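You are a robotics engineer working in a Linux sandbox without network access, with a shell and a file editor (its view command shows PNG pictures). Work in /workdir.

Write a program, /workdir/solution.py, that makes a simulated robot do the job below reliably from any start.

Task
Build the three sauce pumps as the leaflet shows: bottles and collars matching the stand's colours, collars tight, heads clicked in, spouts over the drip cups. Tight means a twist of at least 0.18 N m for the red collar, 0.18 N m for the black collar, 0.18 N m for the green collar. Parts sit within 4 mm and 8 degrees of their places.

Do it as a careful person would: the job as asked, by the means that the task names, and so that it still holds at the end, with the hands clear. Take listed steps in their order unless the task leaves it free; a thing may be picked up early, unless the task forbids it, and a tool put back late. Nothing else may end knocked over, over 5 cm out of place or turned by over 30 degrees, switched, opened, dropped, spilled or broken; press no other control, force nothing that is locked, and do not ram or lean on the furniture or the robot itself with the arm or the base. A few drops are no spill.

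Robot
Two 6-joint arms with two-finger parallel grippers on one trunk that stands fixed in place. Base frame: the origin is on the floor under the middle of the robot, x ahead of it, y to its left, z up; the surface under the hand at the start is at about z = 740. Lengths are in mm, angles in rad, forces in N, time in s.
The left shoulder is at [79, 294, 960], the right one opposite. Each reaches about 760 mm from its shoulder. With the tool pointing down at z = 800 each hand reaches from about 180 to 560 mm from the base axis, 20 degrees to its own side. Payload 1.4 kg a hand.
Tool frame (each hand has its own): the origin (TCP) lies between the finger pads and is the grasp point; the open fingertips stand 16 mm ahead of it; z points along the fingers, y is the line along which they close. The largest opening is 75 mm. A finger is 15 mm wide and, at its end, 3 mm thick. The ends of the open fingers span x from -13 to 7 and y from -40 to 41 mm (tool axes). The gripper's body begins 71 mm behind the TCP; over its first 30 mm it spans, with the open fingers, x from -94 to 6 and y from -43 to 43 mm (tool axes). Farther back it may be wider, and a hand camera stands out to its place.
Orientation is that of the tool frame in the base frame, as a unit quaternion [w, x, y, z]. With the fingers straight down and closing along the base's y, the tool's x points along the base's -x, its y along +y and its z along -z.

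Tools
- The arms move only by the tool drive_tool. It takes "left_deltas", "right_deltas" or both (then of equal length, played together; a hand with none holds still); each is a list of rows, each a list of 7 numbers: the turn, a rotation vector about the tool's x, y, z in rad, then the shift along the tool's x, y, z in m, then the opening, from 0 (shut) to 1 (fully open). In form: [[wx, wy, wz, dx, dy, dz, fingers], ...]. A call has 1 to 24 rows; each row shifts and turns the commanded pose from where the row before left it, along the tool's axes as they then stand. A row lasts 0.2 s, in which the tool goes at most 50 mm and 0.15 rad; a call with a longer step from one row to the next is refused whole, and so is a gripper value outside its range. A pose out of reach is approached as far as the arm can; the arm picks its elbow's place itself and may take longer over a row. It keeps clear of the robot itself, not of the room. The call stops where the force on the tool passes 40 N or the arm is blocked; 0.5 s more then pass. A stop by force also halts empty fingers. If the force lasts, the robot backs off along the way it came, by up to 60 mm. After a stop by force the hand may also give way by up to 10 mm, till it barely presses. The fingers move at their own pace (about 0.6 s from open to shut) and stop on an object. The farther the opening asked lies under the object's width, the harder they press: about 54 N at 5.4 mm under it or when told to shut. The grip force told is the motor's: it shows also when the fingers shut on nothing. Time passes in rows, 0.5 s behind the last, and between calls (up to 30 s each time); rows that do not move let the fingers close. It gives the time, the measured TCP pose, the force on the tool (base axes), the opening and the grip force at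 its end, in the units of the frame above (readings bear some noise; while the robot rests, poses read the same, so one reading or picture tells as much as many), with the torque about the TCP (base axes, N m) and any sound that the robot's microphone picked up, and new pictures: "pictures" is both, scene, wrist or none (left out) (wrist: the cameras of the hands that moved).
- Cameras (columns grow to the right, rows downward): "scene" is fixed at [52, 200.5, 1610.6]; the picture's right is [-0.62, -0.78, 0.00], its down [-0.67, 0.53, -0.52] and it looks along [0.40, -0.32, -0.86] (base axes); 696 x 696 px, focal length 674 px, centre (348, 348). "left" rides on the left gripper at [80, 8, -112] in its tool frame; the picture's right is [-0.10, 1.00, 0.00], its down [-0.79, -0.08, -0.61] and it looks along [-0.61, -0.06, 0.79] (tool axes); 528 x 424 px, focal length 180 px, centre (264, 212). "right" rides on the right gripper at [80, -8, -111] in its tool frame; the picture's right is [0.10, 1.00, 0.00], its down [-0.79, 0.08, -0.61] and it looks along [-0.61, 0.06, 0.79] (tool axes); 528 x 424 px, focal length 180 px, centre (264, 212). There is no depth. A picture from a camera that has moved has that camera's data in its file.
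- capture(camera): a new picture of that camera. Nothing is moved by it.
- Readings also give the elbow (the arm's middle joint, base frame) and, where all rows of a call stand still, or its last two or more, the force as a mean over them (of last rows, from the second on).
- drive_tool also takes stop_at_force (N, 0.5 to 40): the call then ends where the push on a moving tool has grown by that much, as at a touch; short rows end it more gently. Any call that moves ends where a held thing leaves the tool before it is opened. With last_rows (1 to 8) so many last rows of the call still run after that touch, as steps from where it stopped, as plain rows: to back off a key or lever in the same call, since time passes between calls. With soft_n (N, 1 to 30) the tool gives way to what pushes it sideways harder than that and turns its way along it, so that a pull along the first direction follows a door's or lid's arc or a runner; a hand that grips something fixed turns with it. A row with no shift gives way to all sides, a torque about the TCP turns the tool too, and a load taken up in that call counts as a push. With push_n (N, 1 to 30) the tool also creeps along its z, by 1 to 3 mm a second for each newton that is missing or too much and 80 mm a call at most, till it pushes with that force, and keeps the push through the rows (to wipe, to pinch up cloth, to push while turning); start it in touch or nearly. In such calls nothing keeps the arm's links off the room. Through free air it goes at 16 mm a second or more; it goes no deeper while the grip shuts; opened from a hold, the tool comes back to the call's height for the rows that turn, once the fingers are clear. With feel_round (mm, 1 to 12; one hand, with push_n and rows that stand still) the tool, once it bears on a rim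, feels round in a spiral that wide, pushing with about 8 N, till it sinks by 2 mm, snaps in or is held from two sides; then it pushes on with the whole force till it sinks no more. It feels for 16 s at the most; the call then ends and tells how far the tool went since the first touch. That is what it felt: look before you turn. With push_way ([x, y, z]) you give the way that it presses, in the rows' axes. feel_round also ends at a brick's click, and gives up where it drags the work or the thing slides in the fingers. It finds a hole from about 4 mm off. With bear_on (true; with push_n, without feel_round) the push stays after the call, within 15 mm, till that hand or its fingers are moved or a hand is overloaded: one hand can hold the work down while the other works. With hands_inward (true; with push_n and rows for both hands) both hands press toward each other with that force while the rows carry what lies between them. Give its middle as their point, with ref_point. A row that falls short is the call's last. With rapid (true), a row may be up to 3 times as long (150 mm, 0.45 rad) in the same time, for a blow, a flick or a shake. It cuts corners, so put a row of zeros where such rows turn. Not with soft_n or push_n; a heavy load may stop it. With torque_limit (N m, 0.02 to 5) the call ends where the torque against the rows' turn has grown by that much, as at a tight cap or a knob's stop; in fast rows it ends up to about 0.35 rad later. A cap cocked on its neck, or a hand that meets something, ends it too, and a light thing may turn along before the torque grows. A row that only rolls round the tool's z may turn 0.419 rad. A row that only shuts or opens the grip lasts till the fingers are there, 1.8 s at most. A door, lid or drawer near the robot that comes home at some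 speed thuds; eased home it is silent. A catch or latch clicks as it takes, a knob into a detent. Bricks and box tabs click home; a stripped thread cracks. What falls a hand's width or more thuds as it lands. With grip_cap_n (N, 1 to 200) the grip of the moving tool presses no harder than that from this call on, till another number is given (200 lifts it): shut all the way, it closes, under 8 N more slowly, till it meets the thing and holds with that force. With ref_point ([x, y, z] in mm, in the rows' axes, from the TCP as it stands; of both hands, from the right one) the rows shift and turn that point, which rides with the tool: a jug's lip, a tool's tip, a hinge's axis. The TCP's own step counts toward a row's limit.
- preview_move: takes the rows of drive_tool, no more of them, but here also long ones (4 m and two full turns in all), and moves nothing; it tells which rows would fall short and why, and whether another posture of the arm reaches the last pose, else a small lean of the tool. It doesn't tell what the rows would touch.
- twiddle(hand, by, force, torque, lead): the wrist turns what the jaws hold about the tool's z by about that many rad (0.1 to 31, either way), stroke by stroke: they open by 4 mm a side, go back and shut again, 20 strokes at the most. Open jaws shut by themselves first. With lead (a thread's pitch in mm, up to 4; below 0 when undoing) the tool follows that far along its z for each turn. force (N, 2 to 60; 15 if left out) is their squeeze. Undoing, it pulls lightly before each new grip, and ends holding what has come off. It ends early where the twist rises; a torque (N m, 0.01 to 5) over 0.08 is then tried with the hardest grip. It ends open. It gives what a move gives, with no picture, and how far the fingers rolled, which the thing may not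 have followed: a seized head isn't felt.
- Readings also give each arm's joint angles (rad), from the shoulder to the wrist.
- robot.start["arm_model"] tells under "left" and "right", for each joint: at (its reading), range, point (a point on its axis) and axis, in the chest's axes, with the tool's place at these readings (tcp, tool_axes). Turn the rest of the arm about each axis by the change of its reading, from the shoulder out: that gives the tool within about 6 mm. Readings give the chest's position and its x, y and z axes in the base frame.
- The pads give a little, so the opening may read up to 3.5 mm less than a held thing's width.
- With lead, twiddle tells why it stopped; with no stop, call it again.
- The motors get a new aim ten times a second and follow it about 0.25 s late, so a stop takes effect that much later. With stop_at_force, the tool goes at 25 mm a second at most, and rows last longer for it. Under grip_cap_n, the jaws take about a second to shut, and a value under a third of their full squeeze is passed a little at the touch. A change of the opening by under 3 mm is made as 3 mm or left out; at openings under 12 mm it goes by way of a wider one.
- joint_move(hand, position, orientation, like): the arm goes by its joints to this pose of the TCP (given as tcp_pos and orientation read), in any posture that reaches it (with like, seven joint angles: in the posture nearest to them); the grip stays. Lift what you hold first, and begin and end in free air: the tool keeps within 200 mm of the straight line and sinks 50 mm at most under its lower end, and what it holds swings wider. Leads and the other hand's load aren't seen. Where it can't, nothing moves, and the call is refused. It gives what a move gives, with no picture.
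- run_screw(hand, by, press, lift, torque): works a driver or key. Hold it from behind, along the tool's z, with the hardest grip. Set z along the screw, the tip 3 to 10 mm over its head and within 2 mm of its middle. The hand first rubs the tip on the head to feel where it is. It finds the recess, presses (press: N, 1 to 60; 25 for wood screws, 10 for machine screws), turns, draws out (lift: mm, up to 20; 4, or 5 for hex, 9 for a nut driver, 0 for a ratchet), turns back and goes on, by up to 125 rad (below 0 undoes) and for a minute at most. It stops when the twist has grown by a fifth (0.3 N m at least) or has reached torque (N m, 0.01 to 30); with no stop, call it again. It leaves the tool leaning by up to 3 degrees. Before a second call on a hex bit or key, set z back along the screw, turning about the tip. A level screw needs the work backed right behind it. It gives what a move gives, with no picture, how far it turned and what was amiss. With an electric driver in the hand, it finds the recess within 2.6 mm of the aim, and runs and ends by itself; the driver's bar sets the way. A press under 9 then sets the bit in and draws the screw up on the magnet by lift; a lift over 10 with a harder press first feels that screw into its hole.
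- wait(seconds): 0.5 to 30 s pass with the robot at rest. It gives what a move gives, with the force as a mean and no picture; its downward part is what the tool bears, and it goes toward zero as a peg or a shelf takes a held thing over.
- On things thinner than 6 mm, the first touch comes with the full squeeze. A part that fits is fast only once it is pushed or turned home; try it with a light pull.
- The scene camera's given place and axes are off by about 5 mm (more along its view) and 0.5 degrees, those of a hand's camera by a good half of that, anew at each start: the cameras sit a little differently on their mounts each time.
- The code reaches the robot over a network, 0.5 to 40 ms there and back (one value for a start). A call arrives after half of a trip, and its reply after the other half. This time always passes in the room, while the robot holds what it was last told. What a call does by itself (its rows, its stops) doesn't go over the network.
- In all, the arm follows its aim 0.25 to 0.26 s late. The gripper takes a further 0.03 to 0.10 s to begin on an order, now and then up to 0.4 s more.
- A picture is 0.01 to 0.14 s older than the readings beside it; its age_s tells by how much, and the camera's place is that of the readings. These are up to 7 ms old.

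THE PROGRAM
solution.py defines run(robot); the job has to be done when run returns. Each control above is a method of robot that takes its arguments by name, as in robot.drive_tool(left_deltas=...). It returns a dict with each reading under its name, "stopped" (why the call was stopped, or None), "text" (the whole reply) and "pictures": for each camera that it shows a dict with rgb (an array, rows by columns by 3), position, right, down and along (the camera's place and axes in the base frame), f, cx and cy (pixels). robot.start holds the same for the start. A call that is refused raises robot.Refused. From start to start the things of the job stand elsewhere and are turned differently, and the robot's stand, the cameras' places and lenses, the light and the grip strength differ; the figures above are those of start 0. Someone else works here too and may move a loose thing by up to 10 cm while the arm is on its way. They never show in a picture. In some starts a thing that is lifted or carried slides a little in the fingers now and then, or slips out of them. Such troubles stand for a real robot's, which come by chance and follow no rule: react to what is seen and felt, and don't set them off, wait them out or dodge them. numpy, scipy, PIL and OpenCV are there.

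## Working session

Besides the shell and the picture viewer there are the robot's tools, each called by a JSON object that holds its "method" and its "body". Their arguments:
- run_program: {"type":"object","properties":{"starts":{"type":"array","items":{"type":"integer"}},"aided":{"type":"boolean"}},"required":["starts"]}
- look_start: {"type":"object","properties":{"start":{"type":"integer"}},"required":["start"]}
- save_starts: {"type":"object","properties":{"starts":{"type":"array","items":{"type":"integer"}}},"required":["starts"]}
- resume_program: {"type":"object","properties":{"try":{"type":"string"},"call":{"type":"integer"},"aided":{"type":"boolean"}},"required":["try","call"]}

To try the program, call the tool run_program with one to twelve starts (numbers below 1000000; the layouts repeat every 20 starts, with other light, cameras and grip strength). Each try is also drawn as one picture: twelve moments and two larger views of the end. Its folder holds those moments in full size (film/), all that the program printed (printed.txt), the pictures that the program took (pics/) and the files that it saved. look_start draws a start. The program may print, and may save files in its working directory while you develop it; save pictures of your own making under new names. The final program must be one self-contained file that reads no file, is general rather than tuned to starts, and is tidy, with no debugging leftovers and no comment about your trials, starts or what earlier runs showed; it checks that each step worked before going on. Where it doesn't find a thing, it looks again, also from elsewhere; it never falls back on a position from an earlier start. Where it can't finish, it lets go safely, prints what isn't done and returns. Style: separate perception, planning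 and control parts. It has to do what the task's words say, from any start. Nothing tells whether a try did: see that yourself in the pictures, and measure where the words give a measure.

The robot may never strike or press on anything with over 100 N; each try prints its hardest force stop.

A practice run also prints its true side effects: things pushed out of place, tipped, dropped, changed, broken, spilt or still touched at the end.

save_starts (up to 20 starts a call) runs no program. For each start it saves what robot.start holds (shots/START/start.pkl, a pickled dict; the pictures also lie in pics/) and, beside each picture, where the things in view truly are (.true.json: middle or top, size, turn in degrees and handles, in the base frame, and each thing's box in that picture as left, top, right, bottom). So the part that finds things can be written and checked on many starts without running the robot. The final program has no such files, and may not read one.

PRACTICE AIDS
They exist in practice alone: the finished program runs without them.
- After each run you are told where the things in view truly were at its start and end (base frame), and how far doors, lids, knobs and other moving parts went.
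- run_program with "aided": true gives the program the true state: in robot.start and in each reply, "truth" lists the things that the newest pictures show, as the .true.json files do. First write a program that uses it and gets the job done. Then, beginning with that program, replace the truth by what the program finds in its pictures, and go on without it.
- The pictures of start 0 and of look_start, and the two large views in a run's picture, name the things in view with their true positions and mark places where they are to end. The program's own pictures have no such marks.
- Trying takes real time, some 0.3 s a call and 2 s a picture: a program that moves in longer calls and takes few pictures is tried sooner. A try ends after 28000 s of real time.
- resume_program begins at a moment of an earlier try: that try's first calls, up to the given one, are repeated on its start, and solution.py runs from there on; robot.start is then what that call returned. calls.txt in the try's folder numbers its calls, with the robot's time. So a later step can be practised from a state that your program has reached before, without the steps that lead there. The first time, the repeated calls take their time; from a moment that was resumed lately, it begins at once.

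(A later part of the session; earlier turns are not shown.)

```bash
cd /workdir; cat src/h_grasps.py src/j_control.py
```

```text
from g_paths import *

# ======================================================================================================================
# Planning: how a part is taken, and by way of which resting places it gets to its goal
# ======================================================================================================================

PAD_X, FINGER_ROOM, WAYS_IN = -1.0, 6.0, np.array([40.0, 52, 65, 80, 95])
REGRASP_COST, NO_WAY = 4.0, 1e3


@dataclass
class Grips:
    """A table of grips: the tool's pose in the part's frame, the width between the pads, and what speaks against it."""
    tools: np.ndarray
    widths: np.ndarray
    costs: np.ndarray
    sites: np.ndarray


def grip_sites(kind):
    """Places to pinch: the point, the closing directions, the width there and a cost."""
    def around(axis, count, span):
        return list(rot_about(axis, np.arange(count) * span / count) @ (EY if axis is not EY else EX))

    if kind.name == "drip cup":
        return [(on_axis(CUP_HEIGHT - 1), [EY], 2 * CUP_RADIUS, 0)]
    if kind.name == "bottle":
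        return [(on_axis(z), [EY], 2 * BOTTLE_HALF, cost) for z, cost in ((68, 0), (54, 0.2), (36, 0.4))] + [
            (on_axis(BOTTLE_HEIGHT - 7), around(EZ, 6, np.pi / 2), 2 * NECK_RADIUS, 0.8)]
    if kind.name == "tube":
        return [(on_axis(z), [EY], 2 * TUBE_RADIUS, cost) for z, cost in ((106, 0), (111, 0.1), (115, 0.5), (80, 0.3))
                ] + [(on_axis(z), [EY], 8, cost) for z, cost in ((48, 1.0), (30, 1.5), (12, 2.0))]
    if kind.name == "collar":
        return [(on_axis(z), [EY], 2 * COLLAR_RADIUS, cost) for z, cost in ((9, 0), (12, 0.6))]
    if kind.name == "spring":
        return [(on_axis(z), [EY], 2 * SPRING_RADIUS, cost) for z, cost in ((28, 0), (22, 0.1), (32, 0.5))]
    knob, spout = on_axis((STEM_HEIGHT + HEAD_HEIGHT) / 2), SPOUT_BEND - SPOUT_ROOT
    return ([(knob + z * EZ, around(EZ, 24, 2 * np.pi), 2 * KNOB_RADIUS, cost) for z, cost in ((1, 0), (-5, 0.6))] +
            [(knob + 10.5 * way, [EZ, -EZ], HEAD_HEIGHT - STEM_HEIGHT, 1.2) for way in (EY, -EY, -EX)] +
            [(SPOUT_ROOT + t * spout, around(unit(spout), 16, 2 * np.pi), 2 * SPOUT_RADIUS, cost)
             for t, cost in ((0.37, 0.6), (0.62, 1.4))] +
            [(on_axis(16), around(EZ, 12, 2 * np.pi), 2 * STEM_RADIUS, 1.0)])


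def make_grips(kind):
    rows = []
    for site, closings, width, cost in grip_sites(kind):
        for closing, (depth, extra) in itertools.product(closings, ((3, 0), (7, 0.1), (10.5, 0.4), (12.5, 1.2))):
            start = -EZ if abs(closing[2]) < 0.9 else EY
            axes = rot_about(closing, np.arange(24 if kind.turns == 1 else 36) * (15 if kind.turns == 1 else 10) * DEG)
            axes = axes @ axes_from(start - closing * (start @ closing), closing)
            tools = frame(axes, site - axes @ (PAD_X, 0, depth))
            hand = apply(tools, np.vstack([GRIPPER.points(width + 0.5), GRIPPER.finger_points(width + 5)]))
            free = kind.shape.distance(hand.reshape(-1, 3), 1).reshape(hand.shape[:2]).min(1) > -0.3
            rows += [(tool, width, cost + extra, site) for tool in tools[free]]
    return Grips(*map(np.array, zip(*rows)))


GRIP_TABLES = {}


def grips_of(kind):
    if kind.name not in GRIP_TABLES:
        GRIP_TABLES[kind.name] = make_grips(kind)
    return GRIP_TABLES[kind.name]


def symmetries(kind):
    """The motions in a part's own frame that leave it looking the same."""
    count = kind.turns or 30
    turns = upright(np.zeros(3), np.arange(count) * 2 * np.pi / count)
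    flip = frame(rot(np.pi * EX), on_axis(SPRING_HEIGHT))
    return np.concatenate([turns, turns @ flip]) if kind is SPRING else turns


@dataclass(eq=False)
class Berth:
    """A pose at which a part lies or may be let go; the straight way down to it is lift long.

    At a final berth or in a holder, something guides the part, so that this way is the only one.
    """
    pose: np.ndarray
    lift: float = 25.0
    cost: float = 0.0
    final: bool = False
    in_holder: bool = False

    @property
    def guided(self):
        return self.final or self.in_holder


@dataclass
class Hold:
    """One way to take a part from a berth or to leave it there."""
    arm: ArmState
    berth: Berth
    tool: np.ndarray
    part_pose: np.ndarray
    width: float
    site: np.ndarray
    hand_way: np.ndarray = None
    part_way: np.ndarray = None
    opening: float = 0.0


def posture_cost(arm, tools):
    q, room = arm.model.solve(tools)
    return np.where(room > 0.03, 1.5 * (1 - ramp(room, 0.03, 0.3)) ** 2, NO_WAY), q


def crowding(clearance):
    return np.where(clearance > 0.6, 1.5 * (1 - ramp(clearance, 0.6, 5)) ** 2, NO_WAY)


class Table:
    """What each grip costs one arm at one berth, for each of the part's symmetries."""

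    def __init__(self, router, arm, berth, grips):
        self.router, self.arm, self.berth, self.grips = router, arm, berth, grips
        self.part_poses = berth.pose @ router.symmetries
        self.costs = np.full((len(grips.tools), len(self.part_poses)), NO_WAY)
        grip, turn = np.nonzero(router.above_ground(berth, grips, self.part_poses))
        tools = self.part_poses[turn] @ grips.tools[grip]
        if len(tools):
            here, _ = posture_cost(arm, tools)
            above, _ = posture_cost(arm, shift(berth.lift * EZ) @ tools)
            slant = 1 + tools[:, 2, 2]
            self.costs[grip, turn] = here + 0.5 * above + berth.cost + 1.2 * slant + 0.8 * np.maximum(-tools[:, 2, 0], 0)
        self.checked, self.holds = np.zeros(self.costs.shape, bool), {}

    def best(self):
        return self.costs.min(1)

    def hold(self, grip):
        turn = self.costs[grip].argmin()
        return self.holds.get((grip, turn))

    def examine(self, grip, rank):
        """Brings the room into the cost of this grip and of its rivals; rank is each grip's cost elsewhere."""
        turn = self.costs[grip].argmin()
        if self.checked[grip, turn]:
            pose = self.part_poses[turn]
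            hold = Hold(self.arm, self.berth, pose @ self.grips.tools[grip], pose, self.grips.widths[grip],
                        apply(pose, self.grips.sites[grip]))
            self.costs[grip, turn] += self.router.find_ways(hold)
            self.holds[grip, turn] = hold
            return
        total = np.where(self.checked, np.inf, self.costs + rank[:, None])
        total[grip, turn] = -1
        batch = np.argsort(total, axis=None)[:150]
        grips, turns = np.unravel_index(batch[total.ravel()[batch] < NO_WAY], total.shape)
        tools = self.part_poses[turns] @ self.grips.tools[grips]
        self.costs[grips, turns] += crowding(self.router.hand_clearance(tools, self.grips.widths[grips] + 5))
        self.checked[grips, turns] = True


def hand_points(tools, openings):
    """Points on the hand at tool poses, each with its own opening."""
    side = np.zeros((len(GRIPPER.points(0)), 3))
    side[:2 * len(GRIPPER.finger_skin), 1] = np.repeat([0.5, -0.5], len(GRIPPER.finger_skin))
    local = GRIPPER.points(0) + np.reshape(openings, (-1, 1, 1)) * side
    return local @ np.swapaxes(tools[:, :3, :3], 1, 2) + tools[:, None, :3, 3]


class Router:
    """Plans the grips and resting places by which one part gets to one of its goals."""

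    def __init__(self, world, part, goals, random, ignoring=()):
        self.world, self.part, self.kind, self.goals, self.random = world, part, part.kind, goals, random
        self.grips, self.symmetries = grips_of(part.kind), symmetries(part.kind)
        self.bodies = world.bodies([part, *ignoring])
        self.loose = [b for b in self.bodies if isinstance(b, Part) and b.station is None]
        self.firm = [b for b in self.bodies if b not in self.loose]
        self.tables, self.ground_cache, self.stops = {}, {}, []

    def above_ground(self, berth, grips, part_poses):
        """Which grips keep the hand's outermost points above the part's own lowest level."""
        floor = TABLE_Z if berth.final or berth not in self.stops else float(ground(berth.pose[:3, 3]))
        key = (id(grips), *np.round(berth.pose[2, :3], 3), round(berth.pose[2, 3] - floor, 1))
        if key not in self.ground_cache:
            up = np.einsum("sj,gjk->gsk", part_poses[:, 2], grips.tools)
            lowest = (up[..., :3] @ GRIPPER.extremes.T).min(-1) + up[..., 3]
            tips = up[..., 3] + up[..., 2] * FINGERTIP - np.abs(up[..., 1]) * (grips.widths[:, None] / 2 + 5)
            self.ground_cache[key] = np.minimum(lowest, tips) > floor + 0.5
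        return self.ground_cache[key]

    def hand_clearance(self, tools, openings, bodies=None):
        points = hand_points(tools, openings)
        bulk = np.where(np.arange(points.shape[1]) < 2 * len(GRIPPER.finger_skin), 0, 3.0)
        return (clearances(points, self.bodies if bodies is None else bodies, 9) - bulk).min(1)

    def find_ways(self, hold):
        """Fills in how the open hand and the held part come and go; gives what that adds to the cost."""
        back, own = -hold.tool[:3, 2], Body(self.kind.shape, hold.part_pose)
        space, steps = Space(self.world, hold.arm, [self.part]), np.array([0, 0.1, 0.25, 0.45, 0.7, 1])[:, None]
        space.bodies = self.bodies

        def along(way, shares):
            tools = shift(shares * way) @ hold.tool
            posture, q = posture_cost(hold.arm, tools)
            return tools, posture.max() + crowding(space.link_clearance(q[[0, -1]], 15).min() - 6)

        def far_enough(direction):
            ways = WAYS_IN[:, None] * direction
            tools = np.repeat(shift(ways) @ hold.tool, 3, 0)
            room = own.distance(hand_points(tools, np.tile((0, 25, 50), len(ways))).reshape(-1, 3), 12)
            return ways[np.argmax(np.r_[room.reshape(len(ways), -1).min(1)[:-1] > 10, True])]

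        options = []
        for way, room in itertools.product(map(far_enough, unit([back, back + EZ, EZ])), (FINGER_ROOM, 3)):
            opening = min(hold.width + 2 * room, MAX_OPENING)
            tools, cost = along(way, steps)
            if cost < NO_WAY:
                cost += 0.5 * crowding(self.hand_clearance(tools, opening).min()) + 0.1 * (FINGER_ROOM - room)
                cost += crowding(own.distance(hand_points(tools, opening).reshape(-1, 3), 9).min() + 1.5)
                options.append((cost, way, opening))
        hand_cost, hold.hand_way, hold.opening = min(options, key=lambda option: option[0], default=(NO_WAY, None, 0))
        if hand_cost >= NO_WAY:
            return NO_WAY
        options, skin = [], apply(hold.part_pose, self.kind.skin)
        for extra, way in self.part_ways(hold):
            shares = np.linspace(0, 1, int(norm(way) / 7) + 2)[:, None]
            tools, cost = along(way, shares)
            if cost < NO_WAY and self.hand_clearance(tools, hold.width).min() > 0.3:
                if not hold.berth.guided:
                    swept = skin + (shares * way)[:, None]
                    firm, loose = (clearances(swept, bodies, 8).min(1) for bodies in (self.firm, self.loose))
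                    cost += NO_WAY * (firm.min() < min(firm[0], 0) - 1.5 or firm[-1] < 4)
                    cost += 0.4 * np.clip(min(loose[0], 0) - 1 - loose.min(), 0, 6)
                options.append((cost + extra, way))
                if cost < 0.5:
                    break
        part_cost, hold.part_way = min(options, key=lambda option: option[0], default=(NO_WAY, None))
        return 0.3 * (hand_cost + part_cost) if part_cost < NO_WAY else NO_WAY

    def part_ways(self, hold):
        yield 0, hold.berth.lift * EZ
        if not hold.berth.guided and hold.berth not in self.stops:
            sideways = circle_points(np.zeros(3), EZ, 1, 10)[0]
            yield 1, 45 * unit(EZ - hold.tool[:3, 2])
            for length, rise in ((45, 30), (70, 22), (110, 22)):
                for way in sideways[np.argsort(sideways[:, 0])]:
                    yield 1.5 + length / 50, length * way + rise * EZ

    def table(self, arm, berth, grips):
        if (arm, berth, id(grips)) not in self.tables:
            self.tables[arm, berth, id(grips)] = Table(self, arm, berth, grips)
        return self.tables[arm, berth, id(grips)]

    def add_stops(self, count):
        """Free places on the board at which the part may be put down for another grip."""
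        rests = [up for up in self.kind.rests if up[2] > -0.9 or self.kind.turns == 1]
        rests = [up for up in rests if up[2] < 0.9 or self.kind.name not in ("tube", "head")]
        rests = [up for up in rests if up[2] > 0.9 or self.kind.name not in ("collar", "spring")]
        if self.kind.name == "bottle" and self.part.pose[2, 2] > 0.7:
            rests = rests[:1]
        spots = np.c_[self.random.uniform((-135, -335), (125, 335), (1500, 2)), np.zeros(1500)]
        spots = spots[ground(spots) == 0]
        turns = rot_about(EZ, self.random.uniform(0, 2 * np.pi, len(spots))) @ np.array(
            [rot_between(up, EZ) if up[2] > -0.9 else rot(np.pi * EX) for up in rests])[np.arange(len(spots)) % len(rests)]
        poses = frame(turns, spots - turns @ self.kind.shape.centre)
        corners = apply(poses, self.kind.corners)
        poses = shift(-corners[..., 2].min(1)[:, None] * EZ) @ poses
        poses = poses[(np.abs(corners[..., :2]) < BOARD_HALF - 8).all((1, 2))]
        outline = apply(poses, self.kind.skin[::4]) + 30 * EZ * 0
        room = np.minimum.reduce([body.distance(outline.reshape(-1, 3), 40) for body in self.bodies[1:]])
        room = room.reshape(len(poses), -1).min(1)
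        for k in np.argsort(-room * self.random.uniform(0.6, 1, len(room)))[:count]:
            if room[k] > 8:
                self.stops.append(Berth(poses[k], cost=0.02 * (40 - room[k]) + 1.5 * (poses[k][2, 2] < -0.9)))

    def _cheapest(self, grips, arms, first):
        """The cheapest chain of (table, grip, each grip's cost elsewhere) as far as the tables know, and its cost."""
        def lowest(entries):
            costs = np.array([cost for cost, _ in entries])
            return costs.min(0), [entries[k][1] for k in costs.argmin(0)]

        def onward(arm, table_of, stop_costs):
            entries = [(table_of(goal).best(), (goal, None)) for goal in self.goals]
            entries += [(table_of(stop).best() + cost, (stop, rest)) for stop, (cost, rest) in stop_costs.items()]
            return lowest(entries)

        def leaving(berth, ahead):
            options = []
            for arm, (cost, links) in ahead.items():
                rank = cost + self.grips.costs
                total = self.table(arm, berth, self.grips).best() + rank
                options.append((total.min(), arm, total.argmin(), rank, links[total.argmin()]))
            return min(options, key=lambda option: option[0])

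        def chain(berth, option):
            _, arm, grip, rank, link = option
            taken = self.table(arm, berth, self.grips)
            return [(taken, grip, rank)] + arrival(arm, self.grips, grip, link, taken.best() + self.grips.costs)

        def arrival(arm, table, grip, link, rank):
            berth, rest = link
            return [(self.table(arm, berth, table), grip, rank)] + (chain(berth, rest) if rest else [])

        stop_costs = {}
        for _ in range(3 if self.stops else 1):
            ahead = {arm: onward(arm, lambda b: self.table(arm, b, self.grips), stop_costs) for arm in self.world.arms}
            earlier, stop_costs = stop_costs, {}
            for stop in self.stops:
                option = leaving(stop, ahead)
                stop_costs[stop] = (option[0] + REGRASP_COST, option)
        if first:
            option = leaving(first, {arm: ahead[arm] for arm in arms})
            return option[0], chain(first, option)
        cost, links = onward(arms[0], lambda b: self.table(arms[0], b, grips), earlier)
        return cost[0], arrival(arms[0], grips, 0, links[0], np.zeros(1))

    def _search(self, grips, arms, first, limit):
        for _ in range(limit):
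            cost, chain = self._cheapest(grips, arms, first)
            if cost >= NO_WAY:
                break
            open_links = [link for link in chain if link[0].hold(link[1]) is None]
            if not open_links:
                return cost, [table.hold(grip) for table, grip, _ in chain]
            for table, grip, rank in open_links:
                before = table.costs[grip].min()
                table.examine(grip, rank)
                if table.costs[grip].min() > before + 1:
                    break
        return NO_WAY, []

    def _plan(self, grips, arms, first):
        best = self._search(grips, arms, first, 150)
        if best[0] > REGRASP_COST + 3:
            self.add_stops(60)
            best = min(best, self._search(grips, arms, first, 400), key=lambda result: result[0])
        return best

    def plan_taking(self):
        """The cost and the holds, taking and leaving by turns, from where the part lies."""
        return self._plan(self.grips, self.world.arms, berth_of(self.part))

    def plan_leaving(self, arm, site):
        """The same for a part that the arm holds already."""
        held = Grips(inverse(arm.in_hand)[None], np.array([arm.opening + 1]), np.zeros(1), site[None])
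        return self._plan(held, [arm], None)


def berth_of(part):
    """Where a part lies, and how far it has to go straight up to be free."""
    axis = apply(part.pose, np.outer(np.linspace(0, part.shape.corners[:, 2].max(), 12), EZ))
    holder = {TUBE: (RACK_X, RACK_TOP), SPRING: (PEG_X, PEG_TOP), HEAD: (SOCKET_X, SOCKET_TOP)}.get(part.kind)
    if holder and abs(part.pose[2, 2]) > 0.85:
        x, top = holder
        if any(((norm(axis[:, :2] - (x, y)) < 8) & (np.abs(axis[:, 2] - top) < 8)).any() for y in HOLDER_YS):
            return Berth(part.pose, top + 14 - axis[:, 2].min(), in_holder=True)
    return Berth(part.pose, 45.0)
from h_grasps import *

# ======================================================================================================================
# Control
# ======================================================================================================================


class Setback(Exception):
    """A step did not come off; the job looks again and tries anew."""


def reading_pose(reply, name):
    w, x, y, z = reply[f"{name}_orientation"]
    return frame(Rotation.from_quat([x, y, z, w]).as_matrix(), reply[f"{name}_tcp_pos"])


class Controller:
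    """Drives the arms to poses on the board and keeps the world's record of them up to date."""

    def __init__(self, robot, world):
        self.robot, self.world = robot, world
        self.fingers = {arm: min(1.0, robot.start[f"{arm.name}_opening"] / MAX_OPENING) for arm in world.arms}
        self.reply = self._note(robot.start)
        for arm in world.arms:
            arm.mount = inverse(reading_pose(robot.start, arm.name)) @ picture_pose(robot.start["pictures"][arm.name])

    def _note(self, reply):
        for arm in self.world.arms:
            arm.q = arm.chain.sharpen(np.delete(reply[f"{arm.name}_joint angles"], 2), reply[f"{arm.name}_tcp_pos"])
            arm.opening = reply[f"{arm.name}_opening"]
            if arm.held:
                arm.held.pose = arm.tool @ arm.in_hand
        return reply

    def picture(self, camera):
        return self.robot.capture(camera=camera)["pictures"][camera]

    def force(self, arm):
        return np.array(self.reply.get(f"{arm.name}_mean force") or self.reply[f"{arm.name}_wrist_force"])

    @staticmethod
    def check_reach(arm, steps):
        """Refuses rows that would stretch the arm out, since it cannot be steered there."""
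        poses = itertools.accumulate(frame(rot(steps[:, :3]), steps[:, 3:]), np.matmul, initial=arm.chain.forward(arm.q))
        bend = arm.chain.inverse(np.array(list(poses)))[0][:, 2] - ELBOW_SET
        if bend.min() < min(bend[0] - 0.02, LEAST_BEND - 0.06):
            raise Setback("out of reach")

    def drive(self, arm, steps, **options):
        """Plays rows of turn and shift (rad and mm); gives the reason if they were stopped."""
        self.check_reach(arm, np.asarray(steps))
        rows = [[*map(float, step[:3]), *map(float, step[3:] / 1000), self.fingers[arm]] for step in np.asarray(steps)]
        for first in range(0, len(rows), 24):
            self.reply = self._note(self.robot.drive_tool(**{f"{arm.name}_deltas": rows[first:first + 24]}, **options))
            if self.reply["stopped"]:
                return self.reply["stopped"]
        return None

    def rest(self, arm, rows=2, **options):
        return self.drive(arm, np.zeros((rows, 6)), **options)

    def set_fingers(self, arm, width, **options):
        self.fingers[arm] = float(np.clip(width / MAX_OPENING, 0, 1))
        return self.rest(arm, 1, **options)

    @staticmethod
    def steps_along(arm, postures, pace, gentle=True):
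        """Rows that lead through closely spaced postures at a pace in mm a row, starting and ending gently."""
        poses = arm.chain.forward(postures)
        small = pose_step(poses[:-1], poses[1:])
        length = np.r_[0, np.cumsum(np.maximum(norm(small[:, 3:]), min(pace, 40) / 0.12 * norm(small[:, :3])))] + 1e-9
        marks = [0.0]
        while marks[-1] < length[-1]:
            room = min(marks[-1], length[-1] - marks[-1])
            marks.append(marks[-1] + (min(pace, 8 + 0.7 * room) if gentle else pace))
        marks = np.array(marks) * length[-1] / marks[-1]
        poses = arm.chain.forward(np.stack([np.interp(marks, length, column) for column in postures.T], -1))
        local = inverse(poses[:-1]) @ poses[1:]
        return np.c_[rotvec(local[:, :3, :3]), local[:, :3, 3]]

    def follow(self, arm, path, pace=40.0):
        """Goes through free air along straight ways between postures."""
        fine = np.vstack([np.linspace(a, b, 40) for a, b in zip([arm.q, *path[1:]], path[1:])])
        stopped = self.drive(arm, self.steps_along(arm, fine, pace))
        if stopped:
            raise Setback(stopped)
        if joint_way(arm.q, path[-1]) > 14:
            self.drive(arm, self.steps_along(arm, np.linspace(arm.q, path[-1], 10), pace))

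    def glide(self, arm, goal, pace=15.0, **options):
        """Moves the tool straight to a pose; gives the reason if it was stopped."""
        if arm.model.solve(goal)[1] < -0.03:
            raise Setback("out of reach")
        start, end = arm.chain.forward(np.array([arm.q, arm.readings_for(goal)]))
        postures = arm.chain.inverse(blend(start, end, np.linspace(0, 1, 12)))[0]
        return self.drive(arm, self.steps_along(arm, postures, pace, pace > 8), **options)

    def settle(self, arm, goal, tolerance=1.0, tries=4):
        """Glides to a pose in free air, and on till the readings agree with it."""
        for _ in range(tries):
            way, turn = gap_between(arm.tool, goal)
            if way < tolerance and turn < tolerance * 0.6 * DEG:
                return
            stopped = self.glide(arm, goal)
            if stopped:
                raise Setback(stopped)
```

```bash
cd /workdir; cat src/k_skills.py dev/exp.py dev/dbg.py dev/dv.py dev/plan.py dev/det.py
```

```text
from j_control import *
from dbg import P, snap  #dbg

# ======================================================================================================================
# Skills: looking, taking and leaving
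# ======================================================================================================================

HOME = np.array([-0.75, -0.1, 1.75, 1.2, 1.57, -0.4])
GRIP_FORCE = {"drip cup": 12, "bottle": 45, "tube": 45, "collar": 45, "spring": 25, "head": 45}


class Hands:
    def __init__(self, robot):
        first = robot.start["pictures"]["scene"]
        self.world = World(find_board(View(first, picture_pose(first))))
        self.control, self.random = Controller(robot, self.world), np.random.default_rng(0)
        self.world.views.append(scene_view(self.world, first))
        self.last_view = {}

    def look(self, arm, *unsure):
        before = arm.tool  #dbg
        view = self.last_view[arm] = hand_view(self.world, arm, self.control.picture(arm.name), unsure)
        if arm.held:
            arm.held.pose = arm.tool @ arm.in_hand
        P('  look' if view.located else 'NOT LOCATED', view.fit.count, view.fit.support, pose_step(before, arm.tool) * np.repeat([57.3, 1], 3))  #dbg
        return view

    def look_from_above(self):
        return scene_view(self.world, self.control.picture("scene"))

    def find_mount(self, arm):
        pictures, openings = [], []
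        for width in (MAX_OPENING, 25):
            self.control.set_fingers(arm, width)
            self.control.rest(arm)
            pictures.append(self.control.picture(arm.name))
            openings.append(arm.opening)
        arm.mount = fit_mount(arm, pictures, openings).pose

    def park(self, arm):
        if joint_way(arm.q, HOME) > 60:
            self.go(arm, HOME)

    def go(self, arm, posture):
        path = plan_path(Space(self.world, arm), posture)
        if path is None:
            raise Setback("no free way")
        self.control.follow(arm, path)

    def look_around(self, points, count, heights=(170, 240), arms=None):
        """Views of these points from as many sides as may be, by whichever hand gets the better ones."""
        views, earlier = [], []
        for _ in range(count):
            options = [(gain * (1 if joint_way(arm.q, HOME) > 60 else 0.6), arm, q) for arm in arms or self.world.arms
                       for q, gain in plan_look(self.world, arm, self.last_view[arm], points, earlier, heights, self.random)]
            for _, arm, q in sorted(options, key=lambda option: -option[0])[:8]:
                try:
                    self.park(self.world.other(arm))
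                    self.go(arm, q)
                except Setback:
                    continue
                view = self.look(arm)
                quality = sight_quality(view, points, view.pose, view.covered(view.robot, 8))
                earlier.append((view.eye, quality * in_sight(self.world.bodies(), view.eye, points)))
                views += [view] * view.located
                break
        return views

    def refit(self, part, views, turn=2 * DEG, way=1.5):
        """Corrects a resting part's pose by new views; gives the fit."""
        fit = fit_part(views, part, self.world.all_but(part), turn, way, (3, 1.5, 1, 0.7))
        P('  refit', part.kind, pose_step(part.pose @ shift(part.shape.centre), fit.pose @ shift(part.shape.centre)) * np.repeat([57.3, 1], 3), fit.count, fit.support)  #dbg
        if fit.support > 0.25 and fit.count > 15:
            part.pose = fit.pose
        snap(views[0], [part], self.world.bodies(), 'refit', part.middle)  #dbg
        return fit

    def refit_held(self, arm, view, depth=0.05):
        """Corrects the held part's pose in the hand; depth is how far it may go along the line of sight."""
        part, tool = arm.held, arm.tool[:3, :3]
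        sight = axes_from(apply(part.pose, arm.site) - view.eye, tool[:, 1])
        covariance = block_diag(tool * np.square([0.7, 3, 0.7]) @ tool.T * DEG ** 2,
                                sight * np.square([1.5, 0.5, depth]) @ sight.T)
        fit = fit_body([view], part, self.world.all_but(part), covariance, (3, 1.5, 1, 0.7), arm.site)
        P('  in hand', part.kind, pose_step(arm.in_hand @ shift(arm.site), inverse(arm.tool) @ fit.pose @ shift(arm.site)) * np.repeat([57.3, 1], 3), fit.count, fit.support)  #dbg
        if fit.support > 0.25 and fit.count > 15:
            part.pose, arm.in_hand = fit.pose, inverse(arm.tool) @ fit.pose
        return fit

    def refit_seated(self, part, view, point, way=1.5):
        """Corrects the place of a part that stands plumb at a known height."""
        covariance = np.diag(np.square([0.003, 0.003, 0.03, way, way, 0.05]))
        fit = fit_body([view], part, self.world.all_but(part), covariance, (2.5, 1.2, 0.7, 0.6), point)
        P('  seated', part.kind, apply(fit.pose, point) - apply(part.pose, point), fit.count, fit.support)  #dbg
        if fit.support > 0.2 and fit.count > 8:
            part.pose = fit.pose
        return fit

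    @staticmethod
    def set_depth(arm, view, point, level):
        """Moves the held part along the line of sight till this point of it lies at a level that is known."""
        sight = apply(arm.held.pose, point) - view.eye
        rise = np.clip(level - apply(arm.held.pose, point)[2], -6, 6)
        P('  depth', rise, unit(sight))  #dbg
        arm.held.pose = shift(rise * sight * sight[2] / (sight[2] ** 2 + 0.02 * sight @ sight)) @ arm.held.pose
        arm.in_hand = inverse(arm.tool) @ arm.held.pose

    def take(self, part, hold):
        arm, control = hold.arm, self.control
        self.park(self.world.other(arm))
        control.set_fingers(arm, hold.opening, grip_cap_n=GRIP_FORCE[part.kind.name])
        part.pose, grip = hold.part_pose, inverse(hold.part_pose) @ hold.tool
        site = apply(inverse(hold.part_pose), hold.site)
        self.go(arm, arm.readings_for(shift(hold.hand_way) @ hold.tool))
        if self.refit(part, [self.look(arm, part), self.look_from_above()], 4 * DEG, 2.5).support < 0.28:
            control.glide(arm, shift(hold.hand_way * 0.5 + 50 * EZ) @ arm.tool)
            raise Setback("the part has moved")
        control.settle(arm, shift(hold.hand_way * 0.85) @ part.pose @ grip, 2.0, 1)
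        stopped = control.glide(arm, part.pose @ grip, 9)
        self.refit(part, [self.look(arm, part)])
        P('at grip', stopped, pose_step(arm.tool, part.pose @ grip) * np.repeat([57.3, 1], 3))  #dbg
        if not stopped:
            control.settle(arm, part.pose @ grip, 1.5, 2)
        in_hand = inverse(arm.tool) @ part.pose
        in_hand = turned(in_hand, rot_between(in_hand[:3, :3] @ grip[:3, 1], EY), apply(in_hand, site))
        control.set_fingers(arm, 0)
        control.rest(arm)
        P('shut', arm.opening, hold.width, control.reply[arm.name + '_grasp_force'])  #dbg
        level = apply(part.pose, site)[2]
        arm.held, arm.site, arm.in_hand = part, site, shift(-apply(in_hand, site)[1] * EY) @ in_hand
        view = self.look(arm)
        self.refit_held(arm, view)
        self.set_depth(arm, view, site, level)
        stopped = control.glide(arm, shift(hold.part_way) @ arm.tool)
        view = self.look(arm)
        self.refit_held(arm, view)
        snap(view, [part], self.world.all_but(None), 'held', part.middle)  #dbg
        P('lifted', stopped, arm.opening)  #dbg
        return site

    def bring(self, arm, hold):
        """Carries the held part to the upper end of the straight way to its berth."""
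        self.go(arm, arm.readings_for(shift(hold.part_way) @ hold.tool))
        view = self.look(arm)
        self.refit_held(arm, view)
        return view

    def let_go(self, arm, hold):
        part = arm.held
        self.control.set_fingers(arm, hold.opening)
        self.control.rest(arm)
        arm.held = None
        self.control.glide(arm, shift(hold.hand_way) @ arm.tool)
        return part
"experiment helpers"
import sys; sys.path[:0]=['/workdir/src','/workdir/dev']
from k_skills import *
import dbg,pickle,time
from dbg import P,snap
from plan import goals,desc,KINDS
np.set_printoptions(precision=1,suppress=True,linewidth=220)
D6=np.repeat([57.3,1],3)
def begin(robot,s):
    R=dbg.Counting(robot); H=Hands(R); W=H.world
    L=pickle.load(open(f'/workdir/cache/p{s}.pkl','rb')); W.obstacles=L[-1][1]; W.obstacles[0].shape=leaflet_shape(); [setattr(b.shape,'screens',b.shape.solids) for b in W.obstacles]; W.parts=[Part(KINDS[n],p) for n,p in L[:-1]]
    for a in W.arms: H.find_mount(a); H.look(a)
    x,y=np.meshgrid(np.arange(-190,211,40.),np.arange(-440,421,40.)); pts=np.stack([x,y,0*x+10],-1).reshape(-1,3)
    H.park(W.arms[1])
    for a,n in zip(W.arms,(2,4)):
        earlier=[]; pp=pts[pts[:,1]<200] if a.side<0 else pts[pts[:,1]>80]
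        for k in range(n):
            for q,gain in plan_look(W,a,H.last_view[a],pp,earlier,(190,260),H.random):
                try: H.go(a,q); break
                except Setback: pass
            v=H.look(a); earlier.append((v.eye,sight_quality(v,pp,v.pose,v.covered(v.robot,8))))
        if a.side>0: H.park(a)
    return H
class Pk(pickle.Pickler):
    def persistent_id(s,o):
        if isinstance(o,Kind): return ('k',str(o))
        if isinstance(o,Shape):
            for n,k in KINDS.items():
                if k.shape is o: return ('s',n)
        if isinstance(o,dbg.Counting): return ('r','')
def save(H,name):
    H.control.reply={k:v for k,v in H.control.reply.items() if k!='pictures'}
    Pk(open(name+'.pkl','wb')).dump((H,dbg.STATE['calls'])); P('SAVED',name)
def load(robot,path):
    R=dbg.Counting(robot)
    class U(pickle.Unpickler):
        def persistent_load(s,i): return R if i[0]=='r' else KINDS[i[1]] if i[0]=='k' else KINDS[i[1]].shape
    H,dbg.STATE['calls']=U(open(path,'rb')).load()
    for b in H.world.obstacles:
        if not hasattr(b.shape,'screens'): b.shape.screens=b.shape.solids
    return H
def fetch(H,p,c,G=None):
    G=G or goals(p.kind,c)
    while True:
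        cost,holds=Router(H.world,p,G,H.random).plan_taking(); P('PLAN',p.kind,c,cost,*map(desc,holds))
        try: site=H.take(p,holds[0]); a=holds[0].arm
        except Setback as e: P('SETBACK',e); refind(H,p); continue
        cost,holds=Router(H.world,p,G,H.random).plan_leaving(a,site); P('LEAVE',cost,*map(desc,holds)); h=holds[0]
        V=H.bring(a,h)
        if h.berth.final: return a,h,V
        down(H,a,h); H.let_go(a,h); p.pose=h.part_pose; H.refit(p,[H.look(a)],.1,3)
def down(H,a,h,goal=None):
    C=H.control; goal=h.part_pose if goal is None else goal
    T=goal@inverse(a.in_hand); C.settle(a,shift(h.part_way)@T,.8); P('above',pose_step(a.held.pose,shift(h.part_way)@goal)*D6)
    st=C.glide(a,shift(-2*EZ)@T,8,stop_at_force=15); P('down',st,pose_step(a.held.pose,goal)*D6,C.force(a)); return st
def easiest(H,name,c):
    ps=[p for p in H.world.parts if p.kind.name==name and p.kind.colour in('',c) and p.station is None]
    return min(ps,key=lambda p:Router(H.world,p,goals(p.kind,c),H.random).plan_taking()[0])

def refind(H,p):
    W=H.world; W.parts.remove(p); m=p.middle*(1,1,0); x,y=np.meshgrid(*[np.arange(-100,101,40.)]*2); pts=np.stack([x,y,0*x+20],-1).reshape(-1,3)+m
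    V=H.look_around(pts,4); W.rejected=[]; f=find_parts(W,V,[p.kind],m+(-150,-150,-9),m+(150,150,135)); p.pose=f[0].pose; W.parts[-1]=p; P('refound',p.middle)
def truth_of(H,p):
    B=np.array([490,-190,750.]); T=[t for t in H.control.robot.truth if p.kind.name.split()[-1] in t['name'] and p.kind.colour in t['name']]
    t=min(T,key=lambda t:norm(t['centre']-B-p.middle),default=None); return t and (np.array(t['centre'])-B,t['tilt'],t['turn'] if 'turn' in t else {k:v for k,v in t.items() if k not in('box','centre','name','tilt')})
def state(H,a,tag=''):
    r=H.control.reply; n=a.name
    txt=' '.join(l for l in r['text'].split('\n') if not l.startswith(('left_','right_','chest','time','right j','left j')))
    P(tag,'part',a.held.pose[:3,3] if a.held else a.tool[:3,3],'tilt',(a.held.pose if a.held else a.tool)[:2,2]*57.3,'F',H.control.force(a),'T',[round(t,2) for t in r[n+'_wrist_torque']],'op',a.opening,r[n+'_grasp_force'],txt[:200])
def part_of(H,name,c): return [p for p in H.world.parts if p.kind.name==name and p.station==c][0]
def tr(H,p):
    H.control.picture('scene'); t=truth_of(H,p)
    if t is None or norm(t[0]-p.middle)>15: H.control.picture('right'); t=truth_of(H,p)
    return t and (t[0],t[1],t[2]['yaw'],t[2]['foot_top_z'])

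def plumb(pose,point,axis=None):
    axis=pose[:3,2]*np.sign(pose[2,2]) if axis is None else axis
    return turned(pose,rot_between(axis,EZ),apply(pose,point))
def thread(H,a,tip,target,mouth,tol=.4,push=3):
    C=H.control; p=a.held
    def measure(tag):
        v=H.look(a); H.refit_held(a,v); H.refit_seated(target,v,mouth); miss=apply(target.pose,mouth)-apply(p.pose,tip)
        P('MISS',tag,miss); snap(v,[p,target],H.world.all_but(None),tag,apply(p.pose,tip),40,7); return v,miss
    for attempt in range(6):
        for k in range(5):
            miss=apply(target.pose,mouth)-apply(p.pose,tip)
            C.glide(a,shift(miss+3*EZ)@plumb(p.pose,tip)@inverse(a.in_hand)); v,miss=measure('aim')
            if norm(miss[:2])<tol and abs(miss[2]+3)<1.5: break
        z0=a.tool[2,3]; C.rest(a,5,push_n=push,push_way=list(map(float,a.tool[:3,:3].T@-EZ))); state(H,a,'pushed'); P(tr(H,p),tr(H,target))
        v,miss=measure('pushed')
        if miss[2]>5.5: return True
        H.set_depth(a,v,tip,apply(target.pose,mouth)[2])
        C.glide(a,shift(2*EZ)@a.tool)
def arc(H,a,centre,tool,ignore,opening):
    ang=np.arange(-36,37)*5*DEG; T=np.array([turned(tool,rot(t*EZ),centre) for t in ang]); q,room=a.model.solve(T)
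    cl=clearances(apply(T,GRIPPER.points(opening)),H.world.bodies(ignore),10).min(1); ok=(room>.05)&(cl>2)
    lo=hi=36
    while lo>0 and ok[lo-1]: lo-=1
    while hi<72 and ok[hi+1]: hi+=1
    return ang[lo],ang[hi]
def swing(H,a,centre,by,step=.12,down=0,**o):
    n=int(np.ceil(abs(by)/step)); L=inverse(a.tool)@shift(-down/n*EZ)@turned(a.tool,rot(by/n*EZ),centre)
    return H.control.drive(a,np.tile(np.r_[rotvec(L[:3,:3]),L[:3,3]],(n,1)),**o)
def downway(a): return list(map(float,a.tool[:3,:3].T@-EZ))
def strokes(H,centre,ignore,tilts=(25,35,45,55)):
    best=[]
    for a in H.world.arms:
        for tilt in tilts:
            az=np.arange(-36,37)*5*DEG; T=shift(centre)@tool_pose(np.zeros(3),az,tilt*DEG)@shift((1,0,-6))
            q,room=a.model.solve(T); cl=clearances(apply(T,GRIPPER.points(52)),H.world.bodies(ignore),10).min(1); lab,n=ndimage.label((room>.12)&(cl>3))
            for k in range(n): i=np.flatnonzero(lab==k+1); best.append((min(len(i),30)-tilt/20,a,T[i[-1]],az[i[-1]]-az[i[0]],tilt))
    return max(best,key=lambda b:b[0])[1:]

def quick(H,a):
    return View(H.control.picture(a.name),a.tool@a.mount,GRIPPER.bodies(inverse(a.mount),a.opening)[:3])
def track(H,v,stack,mouth,way=1.5):
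    t=stack[0]; scene=[b for b in H.world.all_but(None) if b not in stack]
    fit=fit_body([v],t,scene,np.diag(np.square([.002,.002,.02,way,way,.05])),(2.5,1.2,.7,.6),mouth,stack[1:]); M=fit.pose@inverse(t.pose)
    P('  track',apply(fit.pose,mouth)-apply(t.pose,mouth),fit.count,fit.support)
    for b in stack: b.pose=M@b.pose
def insert(H,a,tip,stack,mouth,tol=.35,push=3):
    C=H.control; p=a.held; target=stack[0]; m=lambda:apply(target.pose,mouth)
    over=lambda off:shift(m()+off-apply(p.pose,tip))@plumb(p.pose,tip)@inverse(a.in_hand)
    best=[]
    for off in circle_points(10*EZ,EZ,28,8)[0]:
        T=over(off); v=H.last_view[a]; v.pose=T@a.mount
        best.append((len(Edges(v,[target],[target,Body(p.shape,T@a.in_hand)]+stack[1:])),off))
    P([b[0] for b in best]); C.glide(a,over(max(best,key=lambda b:b[0])[1])); v=H.look(a)
    for b in stack[::-1]: H.refit_seated(b,v,mouth if b is target else b.shape.centre,2.5)
    snap(v,[p,*stack],H.world.all_but(None),'sight',m(),60,5)
    for attempt in range(8):
        for k in range(8):
            C.glide(a,over(3*EZ if attempt==0 else 2*EZ))
            if k==0 or norm((m()-apply(p.pose,tip))[:2])<tol:
                v=quick(H,a); track(H,v,stack,mouth)
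            miss=m()-apply(p.pose,tip); P('MISS',miss)
            if norm(miss[:2])<tol and abs(miss[2]+2.5)<1.5: break
        snap(v,[p,*stack],H.world.all_but(None),'aim',m(),40,7)
        C.rest(a,7,push_n=push,push_way=downway(a)); state(H,a,'pushed'); P(tr(H,p),tr(H,target))
        miss=m()-apply(p.pose,tip); P('PUSHED',miss)
        if miss[2]>5.5: return True
        v=quick(H,a); track(H,v,stack,mouth); H.set_depth(a,v,tip,m()[2]-.5); P('contact miss',m()-apply(p.pose,tip)); snap(v,[p,*stack],H.world.all_but(None),'contact',m(),40,7)
        C.glide(a,shift(2*EZ)@a.tool)
"debug helpers for runs"
import pickle,time,os,sys,json
import numpy as np, cv2
np.set_printoptions(precision=1,suppress=True,linewidth=220)
STATE=dict(out=None,calls=0,time=0,n=0)
def P(*a):
    if STATE['out'] is None: STATE['out']=open('out.txt','a')
    print(f"[{STATE['calls']:4d} {STATE['time']:5.0f}s cpu{time.process_time():4.0f}]",*[round(float(x),2) if isinstance(x,(float,np.floating)) else x for x in a],file=STATE['out'],flush=True)
class Counting:
    def __init__(s,robot): s._r=robot; s.last=robot.start; s.truth=robot.start.get('truth')
    def __getattr__(s,k):
        v=getattr(s._r,k)
        if not callable(v) or k=='Refused': return v
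        def f(**kw):
            STATE['calls']+=1; r=v(**kw); STATE['time']=r.get('time',STATE['time']); s.truth=r.get('truth') or s.truth
            if k!='capture':
                s.last=r
                with open('replies.txt','a') as o: print(STATE['calls'],k,{a:b for a,b in kw.items() if 'deltas' not in a},'|',' '.join(l for l in r['text'].split('\n') if not l.startswith(('left_','right_','chest','time'))),file=o)
            return r
        return f
def snap(view,bodies,scene,tag,centre=None,half=70,sc=4):
    from dv import draw,around
    os.makedirs('dbg',exist_ok=True); STATE['n']+=1
    box=around(view,centre,half) if centre is not None else None
    im=draw(view,bodies,scene,sc=sc if box else 1.2,box=box,gamma=.75,r=14)
    cv2.putText(im,f"{STATE['calls']} {tag}",(4,16),0,.5,(255,255,0),1,cv2.LINE_AA)
    cv2.imwrite(f"dbg/{STATE['calls']:04d}_{STATE['n']:03d}_{tag.replace(' ','_')}.jpg",im[...,::-1])
"dev helpers"
import sys; sys.path[:0]=['/workdir/src','/workdir/dev']
import pickle,time,json,glob,os
from d_vision import *
from mont import montage
np.set_printoptions(precision=2,suppress=True,linewidth=200)
OFFS=pickle.load(open('/workdir/dev/g3.pkl','rb'))[1]
def board0(s): return np.array([490+OFFS[s%20][0],-190+OFFS[s%20][1],750.])
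def start(s): return pickle.load(open(f'/workdir/shots/{s}/start.pkl','rb'))
def crop(view,sc,box,gamma=1):
    x0,y0,x1,y1=box if box is not None else (0,0,*view.size)
    M=np.array([[sc,0,(0.5-x0)*sc-0.5],[0,sc,(0.5-y0)*sc-0.5]],float)
    im=view.rgb if gamma==1 else (255*(view.rgb/255.)**gamma).astype(np.uint8)
    return cv2.warpAffine(im,M,(int((x1-x0)*sc),int((y1-y0)*sc)),flags=cv2.INTER_CUBIC),M
def draw(view,bodies,scene,sc=2,box=None,col=(0,255,255),gamma=1,r=16):
    im,M=crop(view,sc,box,gamma)
    if bodies:
        e=Edges(view,bodies,scene)
        for p,t in zip(e.pixels@M[:,:2].T+M[:,2],e.telling): cv2.circle(im,tuple((p*16).round().astype(int)),r,col if t else (255,0,255),-1,cv2.LINE_AA,4)
    return im
def around(view,p,half):
    uv,z=view.project(np.asarray(p,float)); return (uv[0]-half,uv[1]-half,uv[0]+half,uv[1]+half)
def truth(s):
    th={}
    for c in ['scene','left','right']:
        for t in json.load(open(f'/workdir/shots/{s%20}/pics/000_{c}.true.json'))['things']: th[(t['name'],tuple(t['centre']))]=t
    return [dict(t,centre=np.array(t['centre'])-board0(s)) for t in th.values()]
def read_pose(r,h):
    o=r[h+'_orientation']; return frame(Rotation.from_quat([o[1],o[2],o[3],o[0]]).as_matrix(),r[h+'_tcp_pos'])
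def read_joints(r,h): return np.delete(r[h+'_joint angles'],2)
SIDE={'left':1,'right':-1}
from cache import *
KINDS={str(k):k for k in [CUP,TUBE,SPRING,HEAD,*BOTTLES.values(),*COLLARS.values()]}
HOME=np.array([-0.75,-0.1,1.75,1.2,1.57,-0.4])
def known(s):
    W=world(s); L=pickle.load(open(f'/workdir/cache/p{s}.pkl','rb')); W.obstacles=L[-1][1]
    W.parts=[Part(KINDS[n],p) for n,p in L[:-1]]; return W
def goals(kind,c):
    y=STATION_Y[c]; P=lambda z,yaw=0:upright((POCKET_X,y,z),yaw); top=PLATE_Z+BOTTLE_HEIGHT; tz=top-FLANGE_Z
    if kind is CUP: return [Berth(upright((RING_X,y,PLATE_Z)),25,0,True)]
    if kind.name=='bottle': return [Berth(P(PLATE_Z+d),50-d,d/10,True) for d in (0,10)]
    if kind is TUBE: return [Berth(P(tz+d),FLANGE_Z+10-d,d/20,True) for d in (0,12,24)]
    if kind.name=='collar': return [Berth(P(top-4),40,0,True)]
    if kind is SPRING: return [Berth(P(tz+TUBE_HEIGHT-d),d+10,(22-d)/8,True) for d in (22,16,10)]
    return [Berth(P(tz+TUBE_HEIGHT-12,np.pi+a),22,abs(a)*.6,True) for a in np.arange(-8,9)*15*DEG]
def desc(h):
    t=h.tool; return f"{h.arm.name[0]}({t[0,3]:.0f},{t[1,3]:.0f},{t[2,3]:.0f} w{h.width:.0f} tilt{np.degrees(np.arccos(-t[2,2])):.0f})"
def run(s):
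    W=known(s); out=[]; rng=np.random.default_rng(0)
    for name in ('drip cup','bottle','tube','collar','spring','head'):
        todo=[p for p in W.parts if p.kind.name==name]
        for c in ('red','black','green'):
            ps=[p for p in todo if p.kind.colour in('',c)]
            if not ps: continue
            p=min(ps,key=lambda p:p.middle[0]-3*p.middle[2]); todo.remove(p); t=time.time()
            G=goals(p.kind,c); cost,H=Router(W,p,G,rng).plan_taking(); t=time.time()-t
            if cost>4 or t>3 or len(sys.argv)==2: out.append(f"{s:2d} {str(p.kind):13s} at {p.middle.round()} up {p.pose[2,2]:.1f} cost {cost:.1f} t {t:.1f} "+' '.join(map(desc,H)))
            p.pose=G[0].pose if name!='head' else G[8].pose; p.station=c
    return '\n'.join(out)
if __name__=='__main__':
    for k in KINDS.values(): t=time.time(); n=len(grips_of(k).tools); t=time.time()-t; t>.01 and print(k,n,round(t,2))
    from multiprocessing import Pool
    with Pool(2) as P:
        for o in P.imap(run,[int(a) for a in sys.argv[1:]] or range(20)): print(o,flush=True)
from cache import *
LOW,HIGH=(-232,-470,-9),(262,450,135)
def run(s):
    W=world(s); W.obstacles=[find_leaflet(W.views)]; T=truth(s); out=[]; t0=time.time()
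    for wanted in [[BOTTLES[c]] for c in('green','red','black')]+[[CUP]*3]+[[COLLARS[c]] for c in COLOURS]+[[TUBE]*3+[HEAD]*3,[SPRING]*3]:
        W.rejected=[]
        if wanted[0]==CUP: W.obstacles+=find_heaps(W,W.views,(-260,-560,-6),(330,660,230)); out.append(f'{s:2d} heaps '+str([(len(b.shape.solids),b.shape.corners.min(0).round(),b.shape.corners.max(0).round()) for b in W.obstacles[1:]]).replace('array',''))
        t=time.time(); F=find_parts(W,W.views[1:],wanted,LOW,HIGH); t=time.time()-t
        if len(F)<len(wanted): out.append(f'{s:2d} MISSING {len(wanted)-len(F)} of {wanted[0]}; rejected '+'; '.join(f'{p.kind} {p.middle.round(0)} {p.debug[0]:.2f} {p.debug[1]:.2f}' for p in W.rejected[:3]))
        for p in F:
            c=[x for x in T if p.kind.name.split()[-1] in x['name'] and p.kind.colour in x['name']]
            x=min(c,key=lambda x:norm(x['centre']-p.middle)) if c else None
            tilt=np.degrees(angle_between(p.pose[:3,2],EZ)); err=norm(x['centre']-p.middle) if x else 99
            if p.kind==SPRING: tilt=min(tilt,180-tilt)
            if (err<2.5 and abs(tilt-x['tilt'])<5) or (err>40 and p.debug[0]>1.6 and (len(c)<3 and p.kind.colour=='' or not c)): continue
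            out.append(f"{s:2d} {str(p.kind):13s} {p.middle.round(0)} tilt {tilt:4.0f} | err {err:5.1f} tilt {x['tilt'] if x else -1:3d} of {len(c)} | merit {p.debug[0]:.2f} sup {p.debug[1]:.2f} n {p.debug[2]} {np.array(p.debug[3])} t {t:.1f}")
    pickle.dump([(str(p.kind),p.pose) for p in W.parts]+[('obstacles',W.obstacles)],open(f'cache/p{s}.pkl','wb'))
    return '\n'.join(out+[f'{s:2d} time {time.time()-t0:.0f}'])
if __name__=='__main__':
    from multiprocessing import Pool
    with Pool(2) as P:
        for o in P.imap(run,[int(a) for a in sys.argv[1:]] or range(20)): print(o,flush=True)
```

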